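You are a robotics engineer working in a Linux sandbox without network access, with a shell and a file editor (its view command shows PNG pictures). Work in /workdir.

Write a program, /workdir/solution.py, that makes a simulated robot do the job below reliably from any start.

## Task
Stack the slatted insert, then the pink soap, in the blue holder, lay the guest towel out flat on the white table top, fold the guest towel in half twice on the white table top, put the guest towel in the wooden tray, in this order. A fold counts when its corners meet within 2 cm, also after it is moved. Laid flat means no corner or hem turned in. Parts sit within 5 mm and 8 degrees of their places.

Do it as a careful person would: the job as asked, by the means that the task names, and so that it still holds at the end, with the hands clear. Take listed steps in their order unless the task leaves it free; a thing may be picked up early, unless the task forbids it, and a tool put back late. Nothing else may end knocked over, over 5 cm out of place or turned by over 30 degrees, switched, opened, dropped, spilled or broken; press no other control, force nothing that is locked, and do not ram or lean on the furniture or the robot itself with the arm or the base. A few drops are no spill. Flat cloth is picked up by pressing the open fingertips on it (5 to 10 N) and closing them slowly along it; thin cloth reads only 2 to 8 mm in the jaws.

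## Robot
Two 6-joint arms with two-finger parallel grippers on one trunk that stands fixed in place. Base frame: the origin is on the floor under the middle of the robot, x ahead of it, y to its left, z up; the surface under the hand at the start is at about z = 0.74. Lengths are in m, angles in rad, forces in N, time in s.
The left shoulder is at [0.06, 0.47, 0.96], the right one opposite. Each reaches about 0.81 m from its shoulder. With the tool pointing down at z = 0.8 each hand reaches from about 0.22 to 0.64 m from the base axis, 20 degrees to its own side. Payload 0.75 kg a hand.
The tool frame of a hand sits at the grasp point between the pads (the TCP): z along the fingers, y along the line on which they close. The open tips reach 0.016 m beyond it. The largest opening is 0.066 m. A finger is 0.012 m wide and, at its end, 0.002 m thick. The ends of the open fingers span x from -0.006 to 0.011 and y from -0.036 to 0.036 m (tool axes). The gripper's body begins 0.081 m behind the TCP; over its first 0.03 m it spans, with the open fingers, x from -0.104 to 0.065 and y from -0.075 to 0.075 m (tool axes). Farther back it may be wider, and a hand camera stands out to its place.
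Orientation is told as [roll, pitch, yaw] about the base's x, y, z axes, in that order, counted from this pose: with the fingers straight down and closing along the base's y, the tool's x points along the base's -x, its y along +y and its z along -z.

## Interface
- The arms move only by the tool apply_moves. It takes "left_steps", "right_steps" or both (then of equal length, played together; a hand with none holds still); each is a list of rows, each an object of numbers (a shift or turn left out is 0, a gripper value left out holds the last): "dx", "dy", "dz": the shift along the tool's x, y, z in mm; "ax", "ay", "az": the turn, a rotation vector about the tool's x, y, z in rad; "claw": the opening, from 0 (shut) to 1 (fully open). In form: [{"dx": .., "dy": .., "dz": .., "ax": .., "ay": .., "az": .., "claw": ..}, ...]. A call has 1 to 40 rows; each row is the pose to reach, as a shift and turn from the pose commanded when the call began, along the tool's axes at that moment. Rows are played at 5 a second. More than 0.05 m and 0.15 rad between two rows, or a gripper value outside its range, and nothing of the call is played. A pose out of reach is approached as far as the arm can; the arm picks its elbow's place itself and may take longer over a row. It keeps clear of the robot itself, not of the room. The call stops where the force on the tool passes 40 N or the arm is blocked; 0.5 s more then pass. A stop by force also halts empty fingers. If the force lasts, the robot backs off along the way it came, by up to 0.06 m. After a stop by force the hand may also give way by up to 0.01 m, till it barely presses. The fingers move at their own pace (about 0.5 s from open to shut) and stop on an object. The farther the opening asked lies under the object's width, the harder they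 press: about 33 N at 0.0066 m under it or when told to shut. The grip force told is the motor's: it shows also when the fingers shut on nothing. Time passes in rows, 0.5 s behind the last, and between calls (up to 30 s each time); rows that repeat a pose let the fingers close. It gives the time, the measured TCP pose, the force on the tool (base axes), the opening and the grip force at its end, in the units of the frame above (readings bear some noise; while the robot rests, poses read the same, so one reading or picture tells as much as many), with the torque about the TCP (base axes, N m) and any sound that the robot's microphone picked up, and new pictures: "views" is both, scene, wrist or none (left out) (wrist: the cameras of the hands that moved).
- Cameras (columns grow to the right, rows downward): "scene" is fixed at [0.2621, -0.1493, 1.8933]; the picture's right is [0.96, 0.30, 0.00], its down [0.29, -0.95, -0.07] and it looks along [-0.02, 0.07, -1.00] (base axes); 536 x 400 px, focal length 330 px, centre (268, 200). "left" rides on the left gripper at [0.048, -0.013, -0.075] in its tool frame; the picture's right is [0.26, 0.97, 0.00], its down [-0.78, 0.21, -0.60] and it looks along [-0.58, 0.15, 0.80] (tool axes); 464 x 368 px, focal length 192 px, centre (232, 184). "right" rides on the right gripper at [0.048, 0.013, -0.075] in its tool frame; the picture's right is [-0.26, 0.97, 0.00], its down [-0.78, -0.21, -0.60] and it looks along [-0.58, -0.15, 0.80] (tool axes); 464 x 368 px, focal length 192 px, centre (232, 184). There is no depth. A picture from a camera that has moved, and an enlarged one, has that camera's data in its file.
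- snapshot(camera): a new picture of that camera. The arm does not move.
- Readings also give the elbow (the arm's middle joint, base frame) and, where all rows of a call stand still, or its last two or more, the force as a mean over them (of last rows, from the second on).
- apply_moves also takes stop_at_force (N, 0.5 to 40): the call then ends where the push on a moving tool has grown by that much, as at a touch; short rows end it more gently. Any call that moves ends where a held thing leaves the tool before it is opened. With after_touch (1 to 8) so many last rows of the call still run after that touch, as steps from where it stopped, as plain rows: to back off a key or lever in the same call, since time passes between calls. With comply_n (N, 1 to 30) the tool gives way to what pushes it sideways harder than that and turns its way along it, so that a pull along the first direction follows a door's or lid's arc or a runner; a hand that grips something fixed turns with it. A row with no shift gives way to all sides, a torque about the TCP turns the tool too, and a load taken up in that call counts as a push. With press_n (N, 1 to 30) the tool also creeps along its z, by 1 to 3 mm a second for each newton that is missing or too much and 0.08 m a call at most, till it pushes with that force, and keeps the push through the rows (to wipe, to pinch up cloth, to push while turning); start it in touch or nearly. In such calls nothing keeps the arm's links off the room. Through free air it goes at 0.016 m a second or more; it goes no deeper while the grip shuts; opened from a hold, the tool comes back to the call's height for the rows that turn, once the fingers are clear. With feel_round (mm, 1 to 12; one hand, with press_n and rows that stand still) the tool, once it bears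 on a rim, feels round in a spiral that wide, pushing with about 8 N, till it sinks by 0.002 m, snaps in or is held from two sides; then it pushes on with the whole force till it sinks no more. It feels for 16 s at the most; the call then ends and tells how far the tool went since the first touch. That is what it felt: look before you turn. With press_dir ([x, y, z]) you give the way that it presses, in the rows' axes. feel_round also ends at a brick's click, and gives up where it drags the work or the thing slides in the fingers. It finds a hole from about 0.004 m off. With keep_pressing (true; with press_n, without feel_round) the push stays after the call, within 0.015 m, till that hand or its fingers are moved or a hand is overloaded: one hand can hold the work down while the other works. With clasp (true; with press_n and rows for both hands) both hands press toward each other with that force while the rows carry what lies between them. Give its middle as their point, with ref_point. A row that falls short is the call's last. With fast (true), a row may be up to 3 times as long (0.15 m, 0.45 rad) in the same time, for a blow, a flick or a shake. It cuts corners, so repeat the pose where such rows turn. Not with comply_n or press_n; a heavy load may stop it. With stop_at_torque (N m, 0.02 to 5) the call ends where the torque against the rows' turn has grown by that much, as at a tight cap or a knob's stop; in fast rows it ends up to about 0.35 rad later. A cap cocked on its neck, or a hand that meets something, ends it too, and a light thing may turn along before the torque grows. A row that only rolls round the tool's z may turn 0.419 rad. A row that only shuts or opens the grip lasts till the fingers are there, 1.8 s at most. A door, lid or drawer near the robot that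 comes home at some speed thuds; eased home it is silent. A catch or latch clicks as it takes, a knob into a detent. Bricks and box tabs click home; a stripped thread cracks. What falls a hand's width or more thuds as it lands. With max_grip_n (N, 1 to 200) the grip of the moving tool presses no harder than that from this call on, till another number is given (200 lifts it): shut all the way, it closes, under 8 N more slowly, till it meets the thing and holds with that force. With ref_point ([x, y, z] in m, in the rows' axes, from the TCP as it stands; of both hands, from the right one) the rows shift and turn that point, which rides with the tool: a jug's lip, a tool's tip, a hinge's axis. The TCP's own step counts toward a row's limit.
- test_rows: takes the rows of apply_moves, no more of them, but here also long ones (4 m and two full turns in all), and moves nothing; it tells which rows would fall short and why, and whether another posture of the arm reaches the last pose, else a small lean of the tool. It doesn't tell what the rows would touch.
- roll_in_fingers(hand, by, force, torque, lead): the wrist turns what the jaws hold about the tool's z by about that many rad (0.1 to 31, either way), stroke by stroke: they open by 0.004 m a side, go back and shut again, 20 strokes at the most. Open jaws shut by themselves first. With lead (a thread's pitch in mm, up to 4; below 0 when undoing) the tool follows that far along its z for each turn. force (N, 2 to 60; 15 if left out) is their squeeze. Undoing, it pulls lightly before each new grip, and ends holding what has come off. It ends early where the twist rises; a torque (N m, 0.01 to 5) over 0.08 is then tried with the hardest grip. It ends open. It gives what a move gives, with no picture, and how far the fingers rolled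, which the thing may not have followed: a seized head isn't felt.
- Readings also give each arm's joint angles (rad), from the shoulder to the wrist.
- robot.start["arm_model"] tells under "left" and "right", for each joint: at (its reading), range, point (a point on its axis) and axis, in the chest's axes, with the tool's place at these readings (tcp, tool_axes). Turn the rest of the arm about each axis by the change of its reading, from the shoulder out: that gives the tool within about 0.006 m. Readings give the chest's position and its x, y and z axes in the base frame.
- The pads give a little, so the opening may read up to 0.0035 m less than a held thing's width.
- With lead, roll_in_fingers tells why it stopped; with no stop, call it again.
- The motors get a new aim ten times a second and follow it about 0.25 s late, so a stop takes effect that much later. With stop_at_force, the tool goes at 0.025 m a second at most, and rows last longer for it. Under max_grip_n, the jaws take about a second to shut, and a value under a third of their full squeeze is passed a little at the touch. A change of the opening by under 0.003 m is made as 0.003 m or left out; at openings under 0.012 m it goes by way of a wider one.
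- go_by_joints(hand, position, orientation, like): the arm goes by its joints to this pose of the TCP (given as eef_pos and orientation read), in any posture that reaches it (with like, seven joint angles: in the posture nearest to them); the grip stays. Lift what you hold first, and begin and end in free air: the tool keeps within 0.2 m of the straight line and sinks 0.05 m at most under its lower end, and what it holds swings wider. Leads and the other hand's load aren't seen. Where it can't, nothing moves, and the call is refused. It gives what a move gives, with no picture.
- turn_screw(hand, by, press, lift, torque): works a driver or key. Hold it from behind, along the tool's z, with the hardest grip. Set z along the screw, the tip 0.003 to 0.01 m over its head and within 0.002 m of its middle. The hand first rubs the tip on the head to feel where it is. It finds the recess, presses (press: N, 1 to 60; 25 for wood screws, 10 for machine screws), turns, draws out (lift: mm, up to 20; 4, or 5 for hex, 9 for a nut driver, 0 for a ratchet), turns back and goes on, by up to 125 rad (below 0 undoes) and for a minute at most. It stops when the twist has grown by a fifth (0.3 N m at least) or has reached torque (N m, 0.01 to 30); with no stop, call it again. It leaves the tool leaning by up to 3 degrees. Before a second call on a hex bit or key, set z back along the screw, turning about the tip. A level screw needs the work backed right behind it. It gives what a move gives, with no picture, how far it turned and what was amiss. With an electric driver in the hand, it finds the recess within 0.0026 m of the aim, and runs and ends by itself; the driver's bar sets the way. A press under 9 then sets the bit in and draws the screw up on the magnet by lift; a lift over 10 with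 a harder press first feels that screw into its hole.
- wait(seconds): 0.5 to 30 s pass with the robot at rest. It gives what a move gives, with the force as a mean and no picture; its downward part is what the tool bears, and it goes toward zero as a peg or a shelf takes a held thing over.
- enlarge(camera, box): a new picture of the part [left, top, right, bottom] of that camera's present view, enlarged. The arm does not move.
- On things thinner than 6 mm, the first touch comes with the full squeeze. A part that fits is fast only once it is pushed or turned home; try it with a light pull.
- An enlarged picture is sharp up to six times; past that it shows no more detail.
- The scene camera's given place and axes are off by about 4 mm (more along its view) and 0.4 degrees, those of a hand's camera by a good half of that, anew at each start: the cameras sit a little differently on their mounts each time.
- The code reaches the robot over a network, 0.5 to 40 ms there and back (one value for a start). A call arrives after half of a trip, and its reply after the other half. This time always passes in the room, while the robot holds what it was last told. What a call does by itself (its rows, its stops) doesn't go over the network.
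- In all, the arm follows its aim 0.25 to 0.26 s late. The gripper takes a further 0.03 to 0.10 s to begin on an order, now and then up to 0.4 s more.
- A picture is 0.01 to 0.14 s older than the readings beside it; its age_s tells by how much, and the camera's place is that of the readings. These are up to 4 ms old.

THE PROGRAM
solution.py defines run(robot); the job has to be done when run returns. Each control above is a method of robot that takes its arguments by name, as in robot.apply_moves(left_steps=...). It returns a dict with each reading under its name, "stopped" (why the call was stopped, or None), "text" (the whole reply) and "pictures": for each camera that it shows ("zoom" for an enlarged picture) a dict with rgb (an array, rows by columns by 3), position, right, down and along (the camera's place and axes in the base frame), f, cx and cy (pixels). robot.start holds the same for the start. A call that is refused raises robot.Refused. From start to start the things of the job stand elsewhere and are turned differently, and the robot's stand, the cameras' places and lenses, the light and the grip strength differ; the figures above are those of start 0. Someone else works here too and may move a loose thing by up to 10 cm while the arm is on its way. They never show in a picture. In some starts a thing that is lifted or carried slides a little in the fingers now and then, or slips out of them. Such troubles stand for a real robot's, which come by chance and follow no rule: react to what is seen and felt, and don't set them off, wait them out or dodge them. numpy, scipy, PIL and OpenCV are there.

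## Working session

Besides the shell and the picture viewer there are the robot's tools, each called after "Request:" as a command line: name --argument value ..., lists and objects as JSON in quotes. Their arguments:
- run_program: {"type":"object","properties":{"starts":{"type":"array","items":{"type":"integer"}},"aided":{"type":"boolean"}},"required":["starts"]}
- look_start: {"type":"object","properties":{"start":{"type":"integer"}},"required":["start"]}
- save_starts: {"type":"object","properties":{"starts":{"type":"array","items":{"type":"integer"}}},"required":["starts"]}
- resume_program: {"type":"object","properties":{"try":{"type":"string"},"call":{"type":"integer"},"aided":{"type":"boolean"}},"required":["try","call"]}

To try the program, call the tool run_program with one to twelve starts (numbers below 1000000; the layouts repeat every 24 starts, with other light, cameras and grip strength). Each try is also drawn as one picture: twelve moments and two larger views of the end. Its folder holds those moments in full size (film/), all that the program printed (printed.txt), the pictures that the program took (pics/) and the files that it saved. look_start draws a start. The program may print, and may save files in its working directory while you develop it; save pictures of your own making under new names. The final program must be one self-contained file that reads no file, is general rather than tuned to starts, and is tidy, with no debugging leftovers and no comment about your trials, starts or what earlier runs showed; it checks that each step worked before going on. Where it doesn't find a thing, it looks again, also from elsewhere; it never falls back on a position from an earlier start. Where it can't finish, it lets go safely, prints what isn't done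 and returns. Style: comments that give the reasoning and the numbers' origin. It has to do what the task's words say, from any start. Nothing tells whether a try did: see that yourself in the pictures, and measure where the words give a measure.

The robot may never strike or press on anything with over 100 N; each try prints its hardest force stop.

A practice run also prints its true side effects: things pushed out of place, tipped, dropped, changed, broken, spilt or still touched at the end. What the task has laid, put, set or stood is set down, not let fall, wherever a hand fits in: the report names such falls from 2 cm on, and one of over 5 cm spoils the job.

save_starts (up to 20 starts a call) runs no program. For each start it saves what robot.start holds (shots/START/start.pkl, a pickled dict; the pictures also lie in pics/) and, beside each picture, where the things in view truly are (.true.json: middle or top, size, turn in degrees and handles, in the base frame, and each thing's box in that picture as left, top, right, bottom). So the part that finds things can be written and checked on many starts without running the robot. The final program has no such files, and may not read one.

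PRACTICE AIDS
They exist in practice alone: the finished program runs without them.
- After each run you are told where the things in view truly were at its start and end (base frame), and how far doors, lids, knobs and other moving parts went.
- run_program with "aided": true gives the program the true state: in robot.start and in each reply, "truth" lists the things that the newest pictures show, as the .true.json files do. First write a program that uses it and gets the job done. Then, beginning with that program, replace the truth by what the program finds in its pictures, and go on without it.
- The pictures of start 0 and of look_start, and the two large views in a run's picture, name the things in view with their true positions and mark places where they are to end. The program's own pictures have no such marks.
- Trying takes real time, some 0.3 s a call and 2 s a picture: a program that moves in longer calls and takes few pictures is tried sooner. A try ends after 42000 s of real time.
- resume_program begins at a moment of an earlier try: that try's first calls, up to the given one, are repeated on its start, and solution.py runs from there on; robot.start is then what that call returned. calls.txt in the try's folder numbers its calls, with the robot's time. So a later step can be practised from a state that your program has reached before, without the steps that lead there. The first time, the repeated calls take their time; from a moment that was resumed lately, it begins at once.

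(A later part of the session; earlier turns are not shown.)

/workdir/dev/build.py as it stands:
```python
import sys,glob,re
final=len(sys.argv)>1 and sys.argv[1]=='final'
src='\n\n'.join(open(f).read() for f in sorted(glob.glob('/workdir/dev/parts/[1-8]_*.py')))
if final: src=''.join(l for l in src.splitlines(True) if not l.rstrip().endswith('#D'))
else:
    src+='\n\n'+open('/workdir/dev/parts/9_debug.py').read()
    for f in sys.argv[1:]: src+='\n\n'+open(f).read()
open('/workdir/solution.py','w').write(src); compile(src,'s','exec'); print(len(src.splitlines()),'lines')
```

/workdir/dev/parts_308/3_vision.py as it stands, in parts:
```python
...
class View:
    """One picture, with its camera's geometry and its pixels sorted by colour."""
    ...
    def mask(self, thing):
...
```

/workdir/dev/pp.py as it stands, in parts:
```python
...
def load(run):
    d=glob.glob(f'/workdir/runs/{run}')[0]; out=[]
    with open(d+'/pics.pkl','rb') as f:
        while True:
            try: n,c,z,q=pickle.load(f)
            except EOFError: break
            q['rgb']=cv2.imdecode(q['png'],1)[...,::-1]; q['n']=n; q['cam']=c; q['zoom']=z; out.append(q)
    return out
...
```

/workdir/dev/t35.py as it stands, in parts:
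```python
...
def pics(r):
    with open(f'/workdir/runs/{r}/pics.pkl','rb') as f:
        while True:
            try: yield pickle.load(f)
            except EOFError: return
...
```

```bash
cd /workdir; cat dev/parts/1_head.py dev/parts/2_motion.py
```

```text
"""Stack insert and soap in the holder, spread the towel, fold it twice and put it in the tray.

The scene camera's picture is the map; before every touch a hand camera ties the hand to it.
Each stage is a loop of look, act, look again, so a miss, a slip or a moved thing is met by
going on from what is then seen.

A pose is [x, y, z, yaw, lean x, lean y]: the point between the fingertips, the heading of the
gripper's front (the side opposite its camera) and the way in which the fingers lean.
A spot is [x, y, yaw]: the middle of a thing and the heading of its long side.
"""
from collections import namedtuple
from contextlib import suppress
from copy import copy
from itertools import combinations, dropwhile, product

import cv2
import numpy as np
from scipy.ndimage import map_coordinates
from scipy.optimize import least_squares
from scipy.spatial import cKDTree
from scipy.spatial.transform import Rotation as Rot

TABLE_Z = 0.74


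class Setback(Exception):
    """A step did not work; the hands let go and the stage looks again."""


# ------------------------------------------------------------------ plane geometry

def unit(v):
    v = np.asarray(v, float)
    return v / max(np.linalg.norm(v), 1e-9)


def heading(v):
    return float(np.arctan2(v[1], v[0]))


def along(angle):
    return np.array([np.cos(angle), np.sin(angle)])


def across(angle):
    return along(angle + np.pi / 2)


def wrap(angle, period=2 * np.pi):
    return (angle + period / 2) % period - period / 2


def dist(a, b):
    return float(np.hypot(a[0] - b[0], a[1] - b[1]))


def cross(a, b):
    return a[..., 0] * b[..., 1] - a[..., 1] * b[..., 0]


def off_segment(points, a, b):
    """Distances of points from the segment a-b; the arguments broadcast."""
    share = np.sum((points - a) * (b - a), -1) / np.maximum(np.sum((b - a) ** 2, -1), 1e-12)
    return np.linalg.norm(points - a - np.clip(share, 0, 1)[..., None] * (b - a), axis=-1)


def area(outline):
    return cv2.contourArea(outline.astype(np.float32))


def anticlockwise(outline):
    return outline if cv2.contourArea(outline.astype(np.float32), True) > 0 else outline[::-1]


def hull(points):
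    return points[cv2.convexHull(points.astype(np.float32), returnPoints=False)[:, 0]]


def resampled(outline, spacing):
    ring = np.vstack([outline, outline[:1]])
    run = np.r_[0, np.cumsum(np.linalg.norm(np.diff(ring, axis=0), axis=1))]
    stops = np.arange(0, run[-1], spacing)
    return np.c_[np.interp(stops, run, ring[:, 0]), np.interp(stops, run, ring[:, 1])]


def fit_line(points):
    """A point on the line and its direction; points over 1.5 mm off count less."""
    vx, vy, x, y = cv2.fitLine((points * 1000).astype(np.float32), cv2.DIST_HUBER, 1.5, 0.01, 0.001).ravel()
    return np.array([x, y], float) / 1000, np.array([vx, vy], float)


def meet(a, b):
    return a[0] + a[1] * cross(b[0] - a[0], b[1]) / (cross(a[1], b[1]) or 1e-9)


def bounding_box(outline):
    """Spot, length and width of the smallest rectangle round an outline."""
    (x, y), (w, h), degrees = cv2.minAreaRect((outline * 1000).astype(np.float32))
    angle = wrap(np.radians(degrees) + (np.pi / 2 if h > w else 0), np.pi)
    return np.array([x / 1000, y / 1000, angle]), max(w, h) / 1000, min(w, h) / 1000


def quadrangle(outline):
    """Where lines through an outline's four sides meet: near left, near right, far right, far left."""
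    spot, length, width = bounding_box(outline)
    d, lines = outline - spot[:2], []
    for k in range(4):
        out = along(spot[2] + k * np.pi / 2)
        span, depth = (width, length) if k % 2 == 0 else (length, width)
        side = outline[(d @ out > depth / 4) & (abs(cross(out, d)) < span / 2 - 0.02)]
        lines.append(fit_line(side) if len(side) > 5 else (spot[:2] + out * depth / 2, across(heading(out))))
    corners = np.array([meet(lines[k - 1], lines[k]) for k in range(4)])
    right, left = (pair[np.argsort(pair[:, 0])] for pair in np.split(corners[np.argsort(corners[:, 1])], 2))
    return np.array([left[0], right[0], right[1], left[1]])
# ------------------------------------------------------------------ the arms

HANDS = LEFT, RIGHT = 'left', 'right'
SIDE, OTHER = {LEFT: 1.0, RIGHT: -1.0}, {LEFT: RIGHT, RIGHT: LEFT}
SHOULDER = {h: np.array([0.06, 0.47 * SIDE[h], 0.96]) for h in HANDS}
UPPER_ARM, FOREARM, WRIST_TO_TCP, ELBOW_BEND = 0.3059, 0.300, 0.1997, 0.1963  # from the arm model's joint points
STRETCH, SHOULDER_STOP = 0.587, 1.195  # the farthest that the wrist gets from the shoulder; that joint's range, less its bias
TIP, OPEN = 0.016, 0.066  # how far the fingertips reach beyond the TCP; the full opening
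DOWN = np.diag([-1.0, 1.0, -1.0])  # the tool's axes at orientation zero
GRIP = 15.0  # N: holds cloth and parts, and neither kinks the one nor dents the other

# Per joint, as measured from commands against readings: the lag by friction (rad) and the stiffness (N m/rad).
FRICTION = np.array([0.005, 0.011, 0.011, 0.002, 0.006, 0.008])
STIFFNESS = np.array([43.0, 265.0, 227.0, 10.4, 37.0, 10.4])
# An arm's bias is how far its six joints stand from their readings, and how far the map is shifted
# against it. The first row is its spread at the start, the second its change from place to place.
BIAS_SPREAD = np.array([0.020, 0.015, 0.015, 0.070, 0.020, 0.100, 0.008, 0.008, 0.005])
BIAS_DRIFT = np.array([0.002, 0.002, 0.002, 0.008, 0.005, 0.008, 0.002, 0.002, 0.001])


def pose(xy, z, yaw, lean=(0.0, 0.0)):
    return np.array([xy[0], xy[1], z, yaw, lean[0], lean[1]], float)


def shifted(p, dx=0.0, dy=0.0, dz=0.0):
    return p + [dx, dy, dz, 0, 0, 0]


def at_height(p, z):
    return shifted(p, dz=z - p[2])


def azimuth(hand, xy):
    return heading(np.asarray(xy)[:2] - SHOULDER[hand][:2])


def easy_yaw(hand, xy, yaw, period=2 * np.pi):
    """Of the yaws that come to the same, the one that twists the wrist least."""
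    return azimuth(hand, xy) + wrap(yaw - azimuth(hand, xy), period)


def frame(p):
    """A pose as TCP and tool axes."""
    axes = (Rot.from_rotvec([p[5], -p[4], 0]) * Rot.from_euler('z', p[3])).as_matrix() @ DOWN
    return p[:3] - TIP * axes[:, 2], axes


def pose_of(tip, axes):
    lean = unit(axes[:2, 2]) * np.arccos(np.clip(-axes[2, 2], -1, 1))
    upright = Rot.from_rotvec([-lean[1], lean[0], 0]).as_matrix() @ axes @ DOWN
    return pose(tip, tip[2], heading(upright[:, 0]), lean)


def rolled(p, angle):
    """The pose, turned about the base's y through the fingertips."""
    return pose_of(p, Rot.from_euler('y', angle).as_matrix() @ frame(p)[1])


def step_between(a, b):
    """Shift and turn from one frame to another, in the first one's axes."""
    return (b[0] - a[0]) @ a[1], Rot.from_matrix(a[1].T @ b[1]).as_rotvec()


def inverse(hand, tcp, axes):
    w = tcp - WRIST_TO_TCP * axes[:, 2] - SHOULDER[hand]
    elbow = np.arccos(np.clip((w @ w - UPPER_ARM ** 2 - FOREARM ** 2) / (2 * UPPER_ARM * FOREARM), -1, 1))
    upper = np.arctan2(np.hypot(w[0], w[1]), w[2]) - heading([UPPER_ARM, 0] + FOREARM * along(elbow))
    m = Rot.from_euler('ZY', [heading(w), upper + elbow]).as_matrix().T @ axes
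    return np.array([heading(w), upper - ELBOW_BEND, elbow + ELBOW_BEND,
                     heading(m[:, 2]), np.arccos(np.clip(m[2, 2], -1, 1)), np.arctan2(m[2, 1], -m[2, 0])])


def forward(hand, q):
    upper = Rot.from_euler('ZY', [q[0], q[1] + ELBOW_BEND]).as_matrix()
    fore = Rot.from_euler('ZY', [q[0], q[1] + q[2]]).as_matrix()
    axes = fore @ Rot.from_euler('ZYZ', q[3:]).as_matrix()
    return SHOULDER[hand] + UPPER_ARM * upper[:, 2] + FOREARM * fore[:, 2] + WRIST_TO_TCP * axes[:, 2], axes


def sag(q):
    """What shoulder and elbow need on top of their angles to carry the arm, fitted to readings at rest."""
    upper, fore = np.sin(q[1] + ELBOW_BEND), np.sin(q[1] + q[2])
    return np.array([0, -0.012 * upper - 0.010 * fore, -0.011 * fore, 0, 0, 0])


def yielding(hand, q, force):
    """What the joints need on top of their angles to press down with that force."""
    if not force:
        return np.zeros(6)
    levers = (np.array([forward(hand, q + d)[0][2] for d in np.eye(6) * 1e-4]) - forward(hand, q)[0][2]) / 1e-4
    return -force * levers / STIFFNESS


def stretch(hand, p):
    tcp, axes = frame(p)
    return np.linalg.norm(tcp - WRIST_TO_TCP * axes[:, 2] - SHOULDER[hand])


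def reachable(hand, p):
    return stretch(hand, p) <= STRETCH and inverse(hand, *frame(p))[1] <= SHOULDER_STOP


def within_reach(hand, p):
    """The pose, leaning away from the shoulder by as much more as the arm needs to get there. For the
    shoulder's sake it leans to 0.5 rad only, as beyond that the wrist comes near to flipping over."""
    out = np.r_[0, 0, 0, 0, along(azimuth(hand, p))]

    def will_do(q):
        return stretch(hand, q) <= STRETCH if q @ out > 0.5 else reachable(hand, q)

    low, high = 0.0, 0.0 if will_do(p) else 1.3
    while high - low > 1e-3:
        middle = (low + high) / 2
        low, high = (low, middle) if will_do(p + out * middle) else (middle, high)
    return p + out * high


class Arms:
    """Moves the hands through poses of the map, allowing for soft joints and for false readings."""

    def __init__(self, robot):
        self.robot, self.reply = robot, robot.wait(seconds=0.5)
        self.bias = {h: np.zeros(9) for h in HANDS}
        self.doubt = {h: np.diag(BIAS_SPREAD ** 2) for h in HANDS}
        self.aim, self.command, self.lag = {}, {}, {}
        self.holding = set()
        for h in HANDS:
            self.anchor(h)

    def reading(self, hand):
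        axes = Rot.from_euler('xyz', self.reply[hand + '_orientation']).as_matrix() @ DOWN
        return np.array(self.reply[hand + '_eef_pos'], float), axes

    def true_frame(self, hand, bias):
        tcp, axes = forward(hand, inverse(hand, *self.reading(hand)) + bias[:6])
        return tcp + bias[6:], axes

    def where(self, hand):
        tcp, axes = self.true_frame(hand, self.bias[hand])
        p = pose_of(tcp + TIP * axes[:, 2], axes)
        return pose(p, p[2], easy_yaw(hand, p, p[3]), p[4:])

    def gap(self, hand):
        return self.reply[hand + '_finger_gap']

    def joints(self, hand, p):
        """What the joints read when the hand is at that pose."""
        bias = self.bias[hand]
        return inverse(hand, *frame(within_reach(hand, shifted(p, *-bias[6:])))) - bias[:6]

    def anchor(self, hand):
        """Rows count from the commanded pose, which no reading tells; this reckons it from the hand's place."""
        q = inverse(hand, *self.reading(hand))
        self.command[hand], self.aim[hand], self.lag[hand] = forward(hand, q + sag(q)), self.where(hand), np.zeros(6)

    def row(self, hand, goal, gap):
        shift, turn = step_between(self.command[hand], goal)
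        row = dict(zip(('dx', 'dy', 'dz', 'ax', 'ay', 'az'), np.r_[shift * 1000, turn].tolist()))
        return row if gap is None else {**row, 'claw': gap / OPEN}

    def play(self, frames, gap=None):
        """Commands a list of frames for each hand, halving steps that are too long for a row. Any stop is a setback."""
        frames, k = {h: [self.command[h]] + f for h, f in frames.items()}, 1
        while k < max(map(len, frames.values())):
            steps = {h: step_between(f[k - 1], f[k]) for h, f in frames.items()}
            if all(np.linalg.norm(shift) < 0.048 and np.linalg.norm(turn) < 0.14 for shift, turn in steps.values()):
                k += 1
                continue
            for h, f in frames.items():
                f.insert(k, ((f[k - 1][0] + f[k][0]) / 2, f[k - 1][1] @ Rot.from_rotvec(steps[h][1] / 2).as_matrix()))
        for i in range(1, k, 40):
            rows = {h + '_steps': [self.row(h, goal, gap) for goal in f[i:i + 40]] for h, f in frames.items()}
            self.reply = self.robot.apply_moves(max_grip_n=GRIP, **rows)
            stop, short = self.reply['stopped'], any('out of reach' in key for key in self.reply)
            for h, f in frames.items():
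                self.command[h] = goal = f[i:i + 40][-1]
                if stop or short:  # either one ends the call for both hands
                    log('  !!', h, stop, [v for k, v in self.reply.items() if 'out of reach' in k], self.aim[h], self.where(h))  #D
                    self.anchor(h)
                    stop = stop or (np.linalg.norm(goal[0] - self.command[h][0]) > 0.025 and 'out of reach')
            if stop:
                raise Setback(f'the move stopped: {stop}')

    def move(self, paths, step=0.03, gap=None, force=0.0):
        """Takes each hand through its poses in step with the other, by so much a row, pressing down with that force."""
        if not paths:
            return
        paths = {h: np.vstack([self.aim[h], p]) for h, p in paths.items()}
        legs = np.diff(list(paths.values()), axis=1)
        turns = abs(legs[..., 3]) + np.linalg.norm(legs[..., 4:], axis=2)
        counts = np.maximum(np.linalg.norm(legs[..., :3], axis=2) / step, turns / 0.1).max(0).astype(int) + 1
        frames = {h: [] for h in paths}
        for h, path in paths.items():
            last = self.joints(h, path[0])
            for p in np.vstack([np.linspace(a, b, n + 1)[1:] for a, b, n in zip(path, path[1:], counts)]):
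                q = self.joints(h, p)
                self.lag[h] = np.clip(self.lag[h] + (q - last) * 4, -FRICTION, FRICTION)  # lead each joint on its way
                frames[h].append(forward(h, q + sag(q) + self.lag[h] + yielding(h, q, force)))
                last = q
            self.aim[h] = path[-1]
        self.play(frames, gap)

    def settle(self, hand):
        """Nudges the joints that friction has left short, till the hand is within 1.5 mm."""
        for _ in range(3):
            if np.linalg.norm((self.where(hand) - self.aim[hand])[:3]) <= 0.0015:
                break
            want, command = self.joints(hand, self.aim[hand]), inverse(hand, *self.command[hand])
            error = want - inverse(hand, *self.reading(hand))
            breakaway = want + sag(want) + np.sign(error) * FRICTION * 0.8
            goal = np.where((breakaway - command - error) * error > 0, breakaway, command + error)
            self.play({hand: [forward(hand, np.where(abs(error) > 0.0015, goal, command))]})

    def creep(self, hand, goal, gap):
        """Goes to a pose by 6 mm at a time, each step making up for the height that friction has cost so far."""
        trim = 0.0
        for p in np.linspace(self.aim[hand], goal, int(dist(self.aim[hand], goal) / 0.006) + 2)[1:]:
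            self.move({hand: shifted(p, dz=trim)}, gap=gap)
            trim += p[2] - self.where(hand)[2]
        log('  creep', mm(trim), mm(self.where(hand) - goal))  #D

    def bear(self, hands, force):
        """Sinks till the hands rest on something, then presses with that force. Friction alone can halt
        a hand in mid-air, so the push grows from 2 N till a halt comes with a force to show for it."""
        push = 2.0
        for _ in range(25):
            before = {h: self.where(h)[2] for h in hands}
            self.aim.update({h: at_height(self.aim[h], before[h]) for h in hands})
            self.move({h: shifted(self.aim[h], dz=-0.001) for h in hands}, force=push)
            if all(before[h] - self.where(h)[2] < 0.0005 for h in hands):
                if push > 4 or all(self.reply[h + '_contact_force'][2] > 2.2 for h in hands):
                    break
                push += 1.5
        log('  bear', push, mm([self.where(h)[2] for h in hands]), [self.reply[h + '_contact_force'][2] for h in hands])  #D
        for _ in range(1 + int(force / 10)):  # cloth gives under a hard press, which takes the press away again
            for h in hands:
                self.aim[h], self.lag[h] = at_height(self.aim[h], self.where(h)[2]), np.zeros(6)
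            self.move({h: self.aim[h] for h in hands}, force=force)

    def jaws(self, hands, gap):
        self.reply = self.robot.apply_moves(max_grip_n=GRIP, **{h + '_steps': [{'claw': gap / OPEN}] for h in hands})
        self.holding = self.holding - set(hands) if gap else self.holding | set(hands)

    def park(self, hands=HANDS, place=(0.07, 0.23)):
        """Lifts the hands clear and takes them over the robot's own platform, where they hide nothing. They
        go round the shoulder 0.3 m out, as any nearer the elbow swings out backwards, where a wall may be.
        The last call names the pose outright: that sets the reckoned command right, and unflips a wrist."""
        goals = {h: pose([place[0], place[1] * SIDE[h]], 0.97, -1.2 * SIDE[h]) for h in hands}
        paths = {}
        for h, p in goals.items():
            if dist(self.aim[h], p) > 0.001:
                half = at_height((self.aim[h] + p) / 2, p[2])
                half = shifted(half, *along(azimuth(h, half)) * max(0.3 - dist(half, SHOULDER[h]), 0))
                paths[h] = [at_height(self.aim[h], max(self.aim[h][2], 0.87)), half, p]
        try:
            self.move(paths)
        except Setback:  # a flipped wrist runs into its stop on the way
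            if any(self.where(h)[2] < 0.85 for h in paths):
                raise
        for h in paths:
            q, self.aim[h] = self.joints(h, goals[h]), goals[h]
            tcp, axes = self.command[h] = forward(h, q + sag(q) + self.lag[h])
            posture = np.insert(q * [-SIDE[h], 1, 1, -SIDE[h], 1, -SIDE[h]], 2, 0)
            before = self.where(h)  #D
            self.reply = self.robot.go_by_joints(hand=h, position=tcp.tolist(), like=posture.tolist(),
                                                 orientation=Rot.from_matrix(axes @ DOWN).as_euler('xyz').tolist())
            if np.linalg.norm((self.where(h) - before)[:3]) > .004: log('  reanchor', h, mm(self.where(h) - before))  #D

    def let_go(self):
        """Sets down whatever is held, and parks. Hanging cloth is put well inside the table's edge, or it would slide off."""
        self.aim = {h: self.where(h) for h in HANDS}
        shut = [h for h in HANDS if h in self.holding or self.gap(h) < 0.03]
        with suppress(Setback, self.robot.Refused):
            self.move({h: shifted(p, max(0.42 - p[0], 0) * (p[2] > 0.85), 0, min(0.78 - p[2], 0))
                       for h, p in self.aim.items() if h in shut and self.gap(h) > 0.001}, step=0.015)
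        for h in shut:
            with suppress(Setback, self.robot.Refused):
                if self.gap(h) > 0.03:
                    self.bear([h], 0.0)
            self.jaws([h], min(self.gap(h) + 0.03, OPEN))
        with suppress(Setback, self.robot.Refused):
            self.park()
```

```bash
cd /workdir; cat dev/parts/3_vision.py
```

```text
# ------------------------------------------------------------------ pictures

# Sizes and corner radii as measured in enlarged pictures. A tint is (ln G/R, ln B/G) less that
# of the table's white, which makes it the same under every light and in every camera.
Shape = namedtuple('Shape', 'length width height radius profile tint')
Cloth = namedtuple('Cloth', 'view outline own z')  # the outline runs anticlockwise, a point every 2 mm
# A profile lists (height, how far the ends stand back there, how far the sides do).
SHAPES = {'holder': Shape(0.092, 0.066, 0.016, 0.015, [(0, 0.003, 0.003), (0.012, 0, 0), (0.016, 0.0015, 0.0015)], (0.20, 0.23)),
          'insert': Shape(0.074, 0.050, 0.017, 0.001, [(0, 0.010, 0.001), (0.011, 0, 0), (0.017, 0, 0)], (-0.19, -0.26)),
          'soap': Shape(0.070, 0.045, 0.026, 0.007, [(0, 0.004, 0.004), (0.005, 0, 0), (0.021, 0, 0), (0.026, 0.004, 0.004)], (-0.25, 0.06)),
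          'tray': Shape(0.325, 0.190, 0.022, 0.014, [(0, 0.003, 0.003), (0.022, 0, 0)], (-0.21, -0.13))}
DARKEST = {'holder': -2.2, 'insert': -1.5, 'soap': -1.2, 'tray': -1.9, 'towel': -2.7}  # ln of brightness against white
COVERS = {'holder': ('insert', 'soap', 'towel'), 'insert': ('soap', 'towel'), 'soap': ('towel',), 'tray': ('towel',)}
SEAT = {'insert': TABLE_Z + 0.006, 'soap': TABLE_Z + 0.023}  # the holder's floor, and the top of the insert on it
TOWEL_LENGTH, TOWEL_WIDTH = 0.397, 0.275
LAYER = 0.005  # each layer of the towel lies this much higher than the one under it


def shell(thing, spot, floor):
    """Points whose hull is the thing, standing at that spot and height."""
    s = SHAPES[thing]
    out = along(np.radians(np.add.outer([0, 90, 180, 270], [1, 30, 60, 89]).ravel())).T
    ring = np.sign(out) * (np.array([s.length, s.width]) / 2 - s.radius) + out * s.radius
    axes = np.array([along(spot[2]), across(spot[2])])
    return np.vstack([np.c_[spot[:2] + (ring - np.sign(out) * back) @ axes, np.full(len(ring), floor + z)]
                      for z, *back in s.profile])


def floor_under(thing, spot, spots):
    """The height at which a thing stands: that of its seat if it is over the holder."""
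    return SEAT[thing] if thing in SEAT and 'holder' in spots and dist(spot, spots['holder']) < 0.04 else TABLE_Z


def solve(misfit, doubt, noise):
    """The numbers with the least misfit, given that they lie about zero with the covariance doubt;
    and their covariance afterwards. Neighbouring edge points err alike, so all of them together weigh
    as much as 25 independent ones; those that are off by many times the noise count less and less."""
    root = np.linalg.cholesky(doubt)

    def weighted(x, width):
        r = misfit(root @ x) / noise
        return np.r_[np.sign(r) * width * np.sqrt(np.log1p((r / width) ** 2) * 25 / len(r)), x]

    x = np.zeros(len(doubt))
    for width in (20, 2):  # first with all points in play, then with those that agree
        result = least_squares(weighted, x, args=(width,), max_nfev=25, ftol=1e-4)
        x = result.x
    return root @ x, root @ np.linalg.inv(result.jac.T @ result.jac) @ root.T


class View:
    """One picture, with its camera's geometry and its pixels sorted by colour."""

    def __init__(self, picture, white=None):
        self.origin = np.array(picture['position'], float)
        self.axes = np.array([picture['right'], picture['down'], picture['along']], float)
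        self.focal, self.centre = picture['f'], np.array([picture['cx'], picture['cy']]) - 0.5
        log = np.log(cv2.GaussianBlur(np.asarray(picture['rgb'], np.float32), (0, 0), 0.8) + 3)
        tone = np.dstack([log[..., 1] - log[..., 0], log[..., 2] - log[..., 1], log.mean(2)])
        if white is None:  # the table is the brightest of what has hardly any colour
            plain = tone[np.hypot(tone[..., 0] + 0.04, tone[..., 1] + 0.08) < 0.2]
            white = np.median(plain[plain[:, 2] >= np.percentile(plain[:, 2], 80)], 0)
        self.white, self.tint, self.light = white, (tone - white)[..., :2], (tone - white)[..., 2]
        # The robot is a dark, bluish grey. An outline next to it or to the picture's border is not a thing's own.
        dark = (np.linalg.norm(self.tint, axis=2) < 0.16) & (self.light < np.where(self.tint[..., 1] > 0.05, -0.7, -1.0))
        dark = cv2.morphologyEx(dark.astype(np.uint8), cv2.MORPH_OPEN, np.ones((max(5, int(self.focal / 100)),) * 2, np.uint8))
        dark[[0, -1]] = dark[:, [0, -1]] = 1
        self.hidden = cv2.dilate(dark, np.ones((9, 9), np.uint8)) > 0

    def pixel(self, points):
        d = (np.asarray(points) - self.origin) @ self.axes.T
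        return self.centre + self.focal * d[..., :2] / np.maximum(d[..., 2:], 1e-3)

    def ground(self, pixels, z):
        ray = (pixels - self.centre) / self.focal @ self.axes[:2] + self.axes[2]
        return self.origin[:2] + ray[..., :2] * (z - self.origin[2]) / np.minimum(ray[..., 2:], -0.02)

    def grain(self, xy):
        """The size of a pixel on the table."""
        return max((np.r_[xy[:2], TABLE_Z + 0.015] - self.origin) @ self.axes[2], 0.03) / self.focal

    def carried(self, old, new):
        """The same picture, had the hand that bears the camera been at the new frame instead of the old."""
        view, turn = copy(self), new[1] @ old[1].T
        view.origin, view.axes = new[0] + turn @ (self.origin - old[0]), self.axes @ turn.T
        return view

    def sample(self, image, points, z=TABLE_Z):
        """An image's values at points of the table; NaN where they are out of view."""
        uv = self.pixel(np.concatenate([points, np.full_like(points[..., :1], z)], -1))
        return map_coordinates(image, [uv[..., 1], uv[..., 0]], output=float, order=1, cval=np.nan)

    def bare(self, points):
        """Which points show as bare table top."""
        return (self.sample(self.light, points) > -0.6) & (self.sample(np.linalg.norm(self.tint, axis=2), points) < 0.12)

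    def mask(self, thing):
        if thing == 'towel':  # teal, tint (0.54, 0.06)
            mask = (self.tint[..., 0] > 0.2) & (self.tint[..., 1] < 0.5 * self.tint[..., 0] + 0.02)
        else:  # an edge pixel mixes the thing's tint with white: the same hue, in part
            tint = np.array(SHAPES[thing].tint)
            share = self.tint @ tint / (tint @ tint)
            mask = (share > 0.42) & (abs(cross(unit(tint), self.tint)) < 0.03 + 0.07 * share)
        mask &= self.light > DARKEST[thing]
        mask = cv2.morphologyEx(mask.astype(np.uint8), cv2.MORPH_OPEN, np.ones((3, 3), np.uint8))
        slot = 0.006 if thing == 'insert' else 0.0  # bridges the slots between the slats
        size = 2 * int(slot * self.focal / (self.origin[2] - TABLE_Z)) + 3
        return cv2.morphologyEx(mask, cv2.MORPH_CLOSE, np.ones((size, size), np.uint8))

    def contours(self, thing):
        """Outlines of the patches in a thing's colour, largest first. The two woods are so alike
        that single pixels do not tell them apart; the median hue of a whole patch does."""
        mask, found = self.mask(thing), []
        patches = cv2.findContours(mask, cv2.RETR_EXTERNAL, cv2.CHAIN_APPROX_NONE)[0]
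        for contour in sorted(patches, key=len, reverse=True)[:20]:
            inside = cv2.drawContours(np.zeros_like(mask), [contour], 0, 1, -1) & mask > 0
            tint = np.median(self.tint[inside], 0)
            if len(contour) > 15 and thing in ('towel', max(SHAPES, key=lambda name: unit(SHAPES[name].tint) @ tint)):
                found.append(contour[:, 0].astype(float))
        return found

    def own(self, pixels, covers=()):
        """Which pixels of an outline do not border on the robot or on a thing in front."""
        hidden = self.hidden.copy()
        for thing in covers:
            hidden |= cv2.dilate(self.mask(thing), np.ones((9, 9), np.uint8)) > 0
        column, row = np.round(pixels).astype(int).T
        return ~hidden[row, column]

    def edge(self, thing, near):
        """Pixels on the outline of a rigid thing near that place, spaced at a hundredth of its girth."""
        shape = SHAPES[thing]
        pieces = [c for c in self.contours(thing)
                  if dist(self.ground(c.mean(0), TABLE_Z + 0.015), near) < shape.length / 2 + 0.025]
        if not pieces:
            return np.zeros((0, 2))
        ring = resampled(hull(np.vstack(pieces)), (shape.length + shape.width) / 50 / self.grain(near))
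        slack = np.linalg.norm(ring[:, None] - np.vstack(pieces), axis=2).min(1)  # large where the hull spans a gap
        return ring[self.own(ring, COVERS[thing]) & (slack < 2 + 0.004 / self.grain(near))]

    def misfit(self, points, edge):
        """How far pixels of an edge lie outside the outline of some points, in metres."""
        ring = hull(self.pixel(points))
        sides = np.roll(ring, -1, 0) - ring
        sides /= np.maximum(np.linalg.norm(sides, axis=1, keepdims=True), 1e-9)
        return (cross(edge[:, None] - ring, sides).max(1) + 0.5) * self.grain(points.mean(0))  # contours run inside

    def fit(self, thing, near, floor):
        """The spot of a thing near that spot, and the share of its girth that bears it out."""
        edge, best = self.edge(thing, near), (None, 0.0)
        for spot in (near, near + [0, 0, np.pi / 2]) if len(edge) > 15 else ():
            def misfit(change):
                return self.misfit(shell(thing, spot + change, floor), edge)

            change = solve(misfit, np.diag([0.05, 0.05, 0.5]) ** 2, 0.0005 + self.grain(near) / 2)[0]
            good = abs(misfit(change)) < 0.002 + self.grain(near)
            score = (good.sum() - 0.5 * (~good).sum()) / 100
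            if score > best[1]:
                best = spot + change, score
        return best


class Eyes:
    """Finds things for the map, and ties the hands to it."""

    def __init__(self, arms):
        self.arms, self.robot, self.white, self.whole = arms, arms.robot, {}, {}
        arms.park()
        view = self.view()
        xs, ys = np.arange(0.1, 0.85, 0.01), np.arange(-0.4, 0.9, 0.01)
        self.grid = np.dstack(np.meshgrid(xs, ys, indexing='ij'))
        # The table stands square to the robot. Floor and wall are darker than its top by 0.35 or more.
        light = view.sample(view.light, self.grid)
        self.near_edge = xs[np.argmax(np.mean(light[:, ys < 0.4] > -0.45, axis=1) > 0.3)]
        drop = np.median(np.nan_to_num(light[xs > 0.3, :-2] - light[xs > 0.3, 2:]), axis=0) * (ys[2:] > 0.3)
        self.left_edge = ys[np.argmax(drop)] if drop.max() > 0.15 else ys[-1]

    def view(self, camera='scene', centre=None, half=0.0):
        """A new picture; with a centre, an enlarged one of the table that far round it."""
        if centre is None:
            picture = self.robot.snapshot(camera=camera)['pictures'][camera]
        else:
            whole = self.whole[camera]
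            middle, size = whole.pixel(np.r_[centre[:2], TABLE_Z + 0.015]), np.array(whole.light.shape[::-1])
            reach = max(half / whole.grain(centre), 30)  # six times is as sharp as it gets
            box = np.r_[np.clip(middle - reach, 0, size - 30), np.clip(middle + reach, 30, size)]
            picture = self.robot.enlarge(camera=camera, box=[int(b) for b in box])['pictures']['zoom']
        view = View(picture, self.white.get(camera))
        self.white[camera] = view.white
        if camera in HANDS:
            view = view.carried(self.arms.reading(camera), self.arms.true_frame(camera, self.arms.bias[camera]))
        if centre is None:
            self.whole[camera] = view
        return view

    def outlooks(self):
        """Cameras to look with: the scene's with the arms out of the way in two manners, then the hands' from high up."""
        for place in ((0.07, 0.23), (0.32, 0.47)):
            self.arms.park(place=place)
            yield 'scene'
        for hand, y in ((LEFT, 0.42), (LEFT, 0.15), (RIGHT, -0.1), (RIGHT, -0.4)):
            self.arms.park()
            self.arms.move({hand: pose([0.36, y], 1.05, 0)})
            yield hand

    def survey(self, camera, things):
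        """The spots of those things that a camera shows, each taken from an enlarged picture."""
        whole, places, best = self.view(camera), [], {}
        for thing in things:
            for contour in whole.contours(thing):
                spot, length, _ = bounding_box(whole.ground(contour, TABLE_Z + 0.015))
                on_table = self.near_edge < spot[0] < 0.9 and -0.7 < spot[1] < self.left_edge
                if on_table and 0.4 < length / SHAPES[thing].length < 1.7 and all(dist(spot, p) > 0.02 for p in places):
                    places.append(spot)
                    close = self.view(camera, spot, SHAPES[thing].length / 2 + 0.05)
                    for name in things:  # from the bottom of the stack up, so that each one's floor is known
                        seen, score = close.fit(name, spot, floor_under(name, spot, {n: b[0] for n, b in best.items()}))
                        if score > best.get(name, (None, 0.4))[1]:
                            best[name] = seen, score
        check(camera, best)  #D
        return {name: spot for name, (spot, _) in best.items()}

    def find(self, needed, things=('holder', 'insert', 'soap')):
        spots = {}
        for camera in self.outlooks():
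            spots = {**self.survey(camera, things), **spots}
            if all(name in spots for name in needed):
                return spots
        raise Setback('cannot find the ' + ' and the '.join(name for name in needed if name not in spots))

    def clutter(self):
        """Points that the last scene picture does not show as bare table."""
        return self.grid[~self.whole['scene'].bare(self.grid) | (self.grid[..., 1] > self.left_edge)]

    def cloth(self, z, camera='scene'):
        """The towel as a camera shows it, taking its edge to lie at that height; None if it is not in view."""
        view = self.view(camera)
        for enlarged in (False, True):
            patches = [(c, view.ground(c, z)) for c in view.contours('towel')]
            patches = [(c, o) for c, o in patches if 0.1 < o[:, 0].mean() < 0.9 and abs(o[:, 1].mean()) < 0.7]
            if not patches:
                return None
            contour, outline = max(patches, key=lambda patch: area(patch[1]))
            if not enlarged:
                middle = bounding_box(outline)[0]
                view = self.view(camera, middle, abs(contour - view.pixel(np.r_[middle[:2], z])).max() * view.grain(middle) + 0.025)
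        outline = resampled(anticlockwise(outline), 0.002)
        return Cloth(view, outline, view.sample(view.hidden.astype(float), outline, z) == 0, z)

    def find_cloth(self, z):
        for camera in self.outlooks():
            cloth = self.cloth(z, camera)
            if cloth and cloth.own.mean() > 0.6 and area(cloth.outline) > 0.01:
                check_cloth(cloth)  #D
                return cloth
        raise Setback('cannot find the towel')

    def tie(self, hand, view, misfit, noise):
        """Corrects an arm's bias till its camera sees an outline where the map has it (a Kalman step).
        Where no likely bias makes the two agree, it leaves the bias alone and gives False."""
        arms, bias = self.arms, self.arms.bias[hand]
        old = arms.true_frame(hand, bias)

        def rest(change):
            return misfit(view.carried(old, arms.true_frame(hand, bias + change)))

        change, doubt = solve(rest, arms.doubt[hand] + np.diag(BIAS_DRIFT ** 2), noise)
        agreed = np.median(abs(rest(change))) < 2 * noise and dist(arms.true_frame(hand, bias + change)[0], old[0]) < 0.025
        before = arms.where(hand); arms.bias[hand] = bias + change; after = arms.where(hand); arms.bias[hand] = bias  #D
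        log('  tie', hand[0], agreed, mm(after - before), 'rest', mm(np.percentile(abs(rest(change)), [50, 90])), len(rest(change)))  #D
        if agreed:
            arms.bias[hand], arms.doubt[hand] = bias + change, doubt
        return agreed

    def tie_to_thing(self, hand, thing, spot, floor=TABLE_Z):
        view = self.view(hand)
        seen, score = view.fit(thing, spot, floor)
        log('  sees', thing, seen is not None and mm(seen - spot), round(score, 2))  #D
        # Cameras and readings together err by up to 2.5 cm and 0.2 rad; more than that is the thing's own move.
        if score < 0.15 or dist(seen, spot) > 0.03 or abs(wrap(seen[2] - spot[2], np.pi)) > 0.3:
            raise Setback(f'the {thing} is not where it was')
        points, edge = shell(thing, spot, floor), view.edge(thing, seen)
        self.tie(hand, view, lambda v: v.misfit(points, edge), 0.0005 + view.grain(spot) / 2)

    def hover(self, hand, p, thing, spot, floor=TABLE_Z, height=0.065):
        """Comes in over a pose, higher than the crumpled towel, and ties the open hand to the thing under it."""
        aim, over = self.arms.aim[hand], at_height(shifted(p, *-p[4:] * 0.05), floor + height)
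        self.arms.move({hand: [at_height(aim, max(aim[2], 0.86)), at_height(over, max(over[2], 0.86)), over]}, gap=OPEN)
        self.tie_to_thing(hand, thing, spot, floor)

    def tie_to_cloth(self, hand, cloth, xy):
        """Goes by the towel's edge within 9 cm of the place that is to be touched."""
        view, outline = self.view(hand), cloth.outline
        tree, sides = cKDTree(outline), np.roll(outline, -2, 0) - np.roll(outline, 2, 0)
        sides /= np.maximum(np.linalg.norm(sides, axis=1, keepdims=True), 1e-9)
        edge = np.vstack(view.contours('towel') + [np.zeros((0, 2))])[::3]
        seen = view.ground(edge, cloth.z)
        edge = edge[view.own(edge) & (np.linalg.norm(seen - xy[:2], axis=1) < 0.09) & cloth.own[tree.query(seen)[1]]]

        def misfit(v):
            points = v.ground(edge, cloth.z)
            nearest = tree.query(points)[1]
            return cross(points - outline[nearest], sides[nearest])

        agreed = len(edge) > 20 and self.tie(hand, view, misfit, 0.0015)
        if not agreed and not view.sample(view.mask('towel'), xy[None, :2], cloth.z) > 0:
            raise Setback('the towel is not where it was')
```

```bash
cd /workdir; cat dev/sc.py; grep -n "^48[0-9]/" runs/313_start196/log.txt; echo; grep -n "^52[5-9]/\|^79[0-3]/" runs/313_start200/log.txt
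```

```text
"sc.py cols size run:n,n ... : the scene picture at or after each call; n with z = its enlargement, w = wrist"
import sys; sys.path.insert(0,'/workdir/dev'); from pp import *
ims=[]; S=int(sys.argv[2])
for a in sys.argv[3:]:
    r,ns=a.split(':'); P=load(r.replace('s','_start'))
    for n in ns.split(','):
        q=next(q for q in P if q['n']>=int(n.rstrip('zw')) and (q['cam']=='scene')!=(n[-1]=='w') and q['zoom']==(n[-1]=='z'))
        if n[-1] not in 'zw': q=dict(q,rgb=q['rgb'][0:330,130:460])
        q=dict(q,rgb=cv2.resize(q['rgb'],(S,S),interpolation=cv2.INTER_AREA)); ims.append(bgr(q,r.split('s')[1]+':'))
tile(ims,int(sys.argv[1]),1)
187:486/610 cloth 0.277 [467, -460, -119] [202, 164] TRUE 0.25 [[583, -409, 757], [585, -407, 762], [580, -410, 769], [577, -397, 749]]
188:486/610   sides [153, 183, 165, 204] [9, 5, 7, 7]
189:486/610   REL 2 [577, -397, 749] [[6, -12, 8], [8, -10, 13], [3, -13, 20]] max 13
190:486/610   size 2 [202, 164] [155, 164] 0.909
191:486/610 NOTE REDO
192:486/610 NOTE p0.045/3
193:488/616   tie r True [-7, 3, -1, 7, -10, -7] rest [0, 1] 67

208:527/732 cloth 0.272 [565, -416, -361] [203, 162] TRUE 0.26 [[669, -386, 757], [672, -384, 763], [668, -383, 768], [668, -366, 749]]
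209:527/732   sides [144, 187, 162, 206] [5, 4, 0, 18]
210:527/732   REL 2 [668, -366, 749] [[1, -20, 8], [4, -18, 14], [0, -17, 19]] max 20
211:527/732   size 2 [203, 162] [149, 162] 0.904
212:527/732 NOTE REDO
213:527/732 NOTE p0.035/4
214:529/738   tie r True [-3, 0, -1, -2, -5, -4] rest [0, 5] 67
322:790/1136 cloth 0.283 [562, -412, -175] [205, 161] TRUE 0.27 [[667, -364, 751], [662, -357, 759], [654, -353, 770], [657, -343, 750]]
323:790/1136   sides [152, 189, 165, 208] [7, 6, 1, 16]
324:790/1136   REL 2 [657, -343, 750] [[10, -21, 1], [5, -14, 9], [-3, -10, 20]] max 23
325:790/1136   size 2 [205, 161] [152, 161] 0.934
326:790/1136 NOTE REDO
327:790/1136 NOTE p0.035/4
328:792/1142   tie r True [-1, 3, -1, -10, -4, 11] rest [0, 1] 62
```

```bash
cd /workdir; python3 dev/sc.py 3 420 313s201:256w,254,254z 313s196:486z 313s194:297w,334w; cat dev/pp.py; sed -n 1,25p runs/313_start201/log.txt
```

```text
import pickle,sys,glob,cv2,numpy as np
def load(run):
    d=glob.glob(f'/workdir/runs/{run}')[0]; out=[]
    with open(d+'/pics.pkl','rb') as f:
        while True:
            try: n,c,z,q=pickle.load(f)
            except EOFError: break
            q['rgb']=cv2.imdecode(q['png'],1)[...,::-1]; q['n']=n; q['cam']=c; q['zoom']=z; out.append(q)
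    return out
def tile(ims,cols,scale,out='/workdir/m1.png'):
    ims=[cv2.resize(i,None,fx=scale,fy=scale,interpolation=cv2.INTER_AREA) for i in ims]; h=max(i.shape[0] for i in ims); w=max(i.shape[1] for i in ims)
    M=np.zeros((h*((len(ims)+cols-1)//cols),w*cols,3),np.uint8)
    for k,i in enumerate(ims): M[k//cols*h:k//cols*h+i.shape[0],k%cols*w:k%cols*w+i.shape[1]]=i
    cv2.imwrite(out,M)
def bgr(q,tag=''):
    im=np.ascontiguousarray(q['rgb'][...,::-1]); cv2.putText(im,tag+str(q['n']),(4,24),0,.8,(0,255,255),2); return im
if __name__=='__main__':  # pp.py cols scale run:n,n,n run:n-n ...
    ims=[]
    for a in sys.argv[3:]:
        r,ns=a.split(':'); P=load(r.replace('s','_start'))
        for n in ns.split(','):
            k=n.rstrip('zw'); lo,hi=(k.split('-')*2)[:2]
            ims+=[bgr(q,r.split('s')[1]+':') for q in P if int(lo)<=q['n']<=int(hi) and (n[-1]!='z' or q['zoom']) and (n[-1]!='w' or q['cam']!='scene')]
    tile(ims,int(sys.argv[1]),float(sys.argv[2]))
8/6 survey scene t [442, -320, -351] 0.98 e[2, 9, -2]
8/6 zone 0.049 0.255 0.73
12/6 survey scene h [680, 243, 1131] 0.87 e[1, 10, 14] i [600, 372, 946] 0.95 e[0, 9, 3] s [387, 239, -520] 0.95 e[0, 8, 4]
12/6 slide holder left [ 0.68   0.243  0.746 -0.351  0.325 -0.119] [ 0.56   0.24   0.746 -0.351  0.188 -0.069]
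14/12   sees holder [2, -13, -43] 0.83
14/12   tie l True [-1, 12, -3, 36, 3, -4] rest [0, 1] 85
20/19   bear 3.5 [747] [4.5]
23/24   trail [0, -2]
24/24   trail [3, 3]
25/25   trail [1, 1]
32/32 survey scene h [563, 243, 1301] 0.88 e[1, 9, 10] i [600, 372, 946] 0.96 e[0, 9, 4] s [387, 239, -520] 0.95 e[0, 8, 3]
32/32 carry holder [0.563 0.243 1.301] [0.62  0.5   0.951]
34/39   sees holder [1, 1, 10] 0.86
34/39   tie l True [-1, -1, 1, -6, -4, 4] rest [0, 0] 89
40/47   gap 0.005 z 5 [1.7, -1.2, 2.3]
45/56   down [0, 0, 1, -3, 1, -1] 0.005 [-2.7, -0.9, 5.6]
53/65 survey scene h [620, 498, 954] 0.86 e[-1, 10, 12] i [600, 372, 947] 0.96 e[0, 9, 4] s [387, 239, -520] 0.95 e[0, 8, 4]
53/65 carry insert [0.6   0.372 0.947] [0.62  0.498 0.954]
55/71   sees holder [-3, 3, 14] 0.92
55/71   tie l True [3, -2, 0, -7, -2, -10] rest [0, 0] 93
57/73   sees insert [1, -1, 4] 1.01
57/73   tie l True [-1, 1, 0, -2, -3, 0] rest [0, 0] 100
63/80   gap 0.049 z 7 [0.8, -0.2, 2.1]
64/82   !! left stopped in row 4 (left hand): the held thing left the tool; the commanded pose is now the measured one [] [0.6   0.372 0.787 0.947 0.    0.   ] [ 0.6    0.371  0.784  0.95  -0.01   0.   ]
64/82 SETBACK the move stopped: stopped in row 4 (left hand): the held thing left the tool; the commanded pose is now the measured one
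```

View /workdir/m1.png

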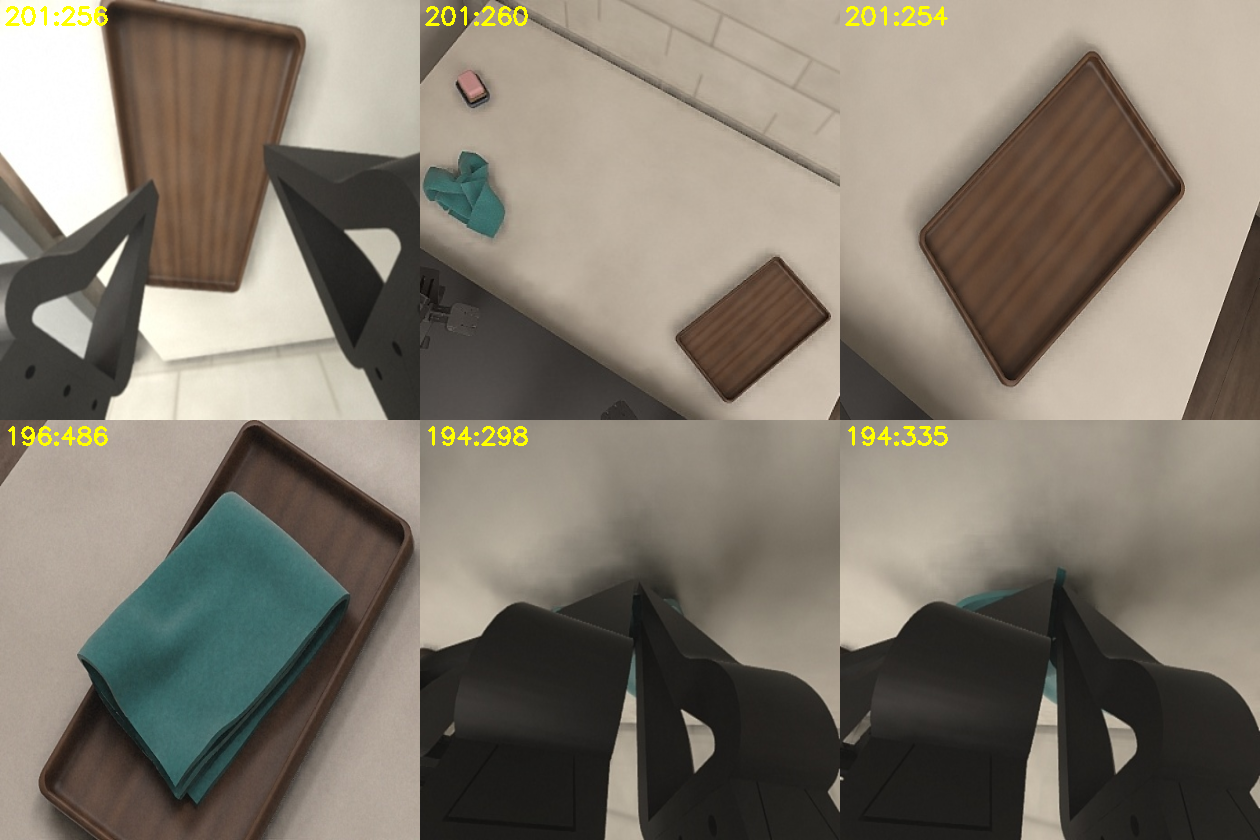

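```bash
cd /workdir; python3 dev/build.py >/dev/null; cat > /tmp/w.py <<'E'
import sys; sys.path[:0]=['/workdir','/workdir/dev']
from pp import *; import solution as S
P=load('313_start201')
for cam in ('scene','left','right'):
    q=next(q for q in P if q['cam']==cam); v=S.View(q); print(cam,q['n'],v.white,(q['rgb'].max(2)>=250).mean())
q=next(q for q in P if q['cam']=='right'); v=S.View(q)
print(np.median(v.tint[50:200,180:260].reshape(-1,2),0), np.median(v.light[50:200,180:260]), v.mask('tray')[50:200,180:260].mean(), q['rgb'][60,400], q['rgb'][100,80],v.tint[60,400])
import os
for d in sorted(glob.glob('/workdir/runs/31[123]_*')):
    out=[]; seen=set()
    with open(d+'/pics.pkl','rb') as f:
        while len(seen)<3:
            try: n,c,z,q=pickle.load(f)
            except EOFError: break
            if c in seen: continue
            seen.add(c); q['rgb']=cv2.imdecode(q['png'],1)[...,::-1]; v=S.View(q); s='%s %s sat%.2f'%(c[0],v.white.round(2),(q['rgb'].max(2)>=250).mean())
            if c=='right':
                m=(v.mask('tray')|v.mask('insert'))>0; s+=' tray %s'%np.median(v.tint[m],0).round(2)
            out.append(s)
    print(d[-3:],*out)
E
python3 /tmp/w.py
```

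```text
scene 5 [-0.069 -0.093  5.186] 4.664179104477612e-06
left 14 [-0.019 -0.098  5.056] 0.0
right 256 [ 0.    -0.006  5.549] 0.1451754591454273
[-0.253 -0.248] -0.94646335 1.0 [208 202 188] [255 255 255] [-0.029 -0.065]
155 s [-0.03 -0.04  5.01] sat0.00 l [-0.05 -0.06  4.99] sat0.00 r [-0.05 -0.06  4.95] sat0.00 tray [-0.14 -0.16]
162 s [-0.07 -0.11  5.2 ] sat0.00 l [-0.06 -0.1   5.24] sat0.00 r [-0.06 -0.08  5.32] sat0.00 tray [-0.24 -0.19]
168 s [-0.04 -0.08  5.1 ] sat0.00 l [-0.02 -0.06  5.  ] sat0.00 r [-0.02 -0.07  5.26] sat0.00 tray [-0.22 -0.15]
169 s [-0.02 -0.07  5.13] sat0.00 l [-0.07 -0.08  5.17] sat0.00 r [-0.03 -0.07  5.31] sat0.00 tray [-0.23 -0.17]
170 s [-0.04 -0.08  5.04] sat0.00 r [-0.04 -0.11  4.97] sat0.00 tray [nan nan] l [-0.05 -0.09  4.96] sat0.00
171 s [-0.01 -0.1   5.05] sat0.00 l [-0.08 -0.11  4.99] sat0.00 r [-0.02 -0.08  5.06] sat0.00 tray [-0.23 -0.16]
172 s [-0.06 -0.13  5.16] sat0.00 l [-0.1  -0.14  5.06] sat0.00 r [-0.09 -0.11  5.23] sat0.00 tray [-0.23 -0.16]
174 s [ 0.01 -0.06  4.9 ] sat0.00 l [-0.04 -0.1   5.02] sat0.00 r [-0.06 -0.08  4.91] sat0.00 tray [nan nan]
175 s [-0.05 -0.08  5.32] sat0.00 l [-0.05 -0.1   5.14] sat0.00 r [-0.03 -0.07  5.22] sat0.00 tray [-0.24 -0.18]
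176 s [-0.08 -0.13  5.02] sat0.00 l [-0.05 -0.12  5.06] sat0.00 r [-0.04 -0.11  4.99] sat0.00 tray [nan nan]
177 s [-0.07 -0.12  5.14] sat0.00 l [-0.1  -0.14  4.99] sat0.00 r [-0.02 -0.11  5.08] sat0.00 tray [-0.23 -0.16]
178 s [-0.03 -0.06  5.26] sat0.00 l [-0.04 -0.05  5.17] sat0.00 r [-0.04 -0.03  5.38] sat0.00 tray [-0.23 -0.17]
181 s [-0.   -0.04  5.27] sat0.00 l [-0.02 -0.07  5.12] sat0.00 r [-0.01 -0.04  5.44] sat0.01 tray [-0.23 -0.17]
182 s [-0.04 -0.11  5.19] sat0.00 l [-0.05 -0.11  5.14] sat0.00 r [-0.01 -0.08  5.44] sat0.03 tray [-0.24 -0.18]
193 s [-0.06 -0.1   5.08] sat0.00 l [-0.09 -0.13  5.22] sat0.00 r [-0.04 -0.1   5.17] sat0.00 tray [-0.24 -0.17]
194 s [-0.02 -0.07  5.13] sat0.00 r [-0.07 -0.1   5.11] sat0.00 tray [nan nan] l [-0.05 -0.1   5.14] sat0.00
195 s [-0.04 -0.11  5.2 ] sat0.00 l [-0.01 -0.1   5.03] sat0.00 r [-0.05 -0.1   5.27] sat0.00 tray [-0.23 -0.18]
196 s [-0.07 -0.07  5.1 ] sat0.00 l [-0.04 -0.08  5.03] sat0.00 r [-0.04 -0.07  5.19] sat0.00 tray [-0.23 -0.16]
197 s [-0.08 -0.11  5.17] sat0.00 l [-0.11 -0.13  5.  ] sat0.00 r [-0.07 -0.1   5.37] sat0.00 tray [-0.24 -0.18]
198 s [-0.04 -0.06  5.13] sat0.00 l [-0.1  -0.12  5.05] sat0.00 r [-0.06 -0.08  5.09] sat0.00 tray [nan nan]
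199 s [-0.02 -0.11  5.14] sat0.00 l [-0.06 -0.12  5.21] sat0.00 r [-0.05 -0.1   5.19] sat0.00 tray [-0.23 -0.18]
200 s [-0.05 -0.14  5.15] sat0.00 l [-0.06 -0.16  5.02] sat0.00 r [-0.06 -0.14  5.09] sat0.00 tray [nan nan]
201 s [-0.07 -0.09  5.19] sat0.00 l [-0.02 -0.1   5.06] sat0.00 r [ 0.   -0.01  5.55] sat0.15 tray [-0.24 -0.23]
202 s [-0.05 -0.14  5.01] sat0.00 l [-0.03 -0.09  5.19] sat0.00 r [-0.03 -0.11  5.03] sat0.00 tray [-0.23 -0.17]
203 s [-0.06 -0.07  5.08] sat0.00 l [-0.06 -0.08  5.06] sat0.00 r [-0.05 -0.08  5.02] sat0.00 tray [-0.14 -0.18]
204 s [-0.04 -0.09  5.01] sat0.00 l [-0.05 -0.1   5.08] sat0.00 r [-0.04 -0.1   5.06] sat0.00 tray [-0.15 -0.22]
numpy/_core/fromnumeric.py:3860: RuntimeWarning: Mean of empty slice.
  return _methods._mean(a, axis=axis, dtype=dtype,
numpy/_core/_methods.py:136: RuntimeWarning: invalid value encountered in divide
  ret = um.true_divide(
```

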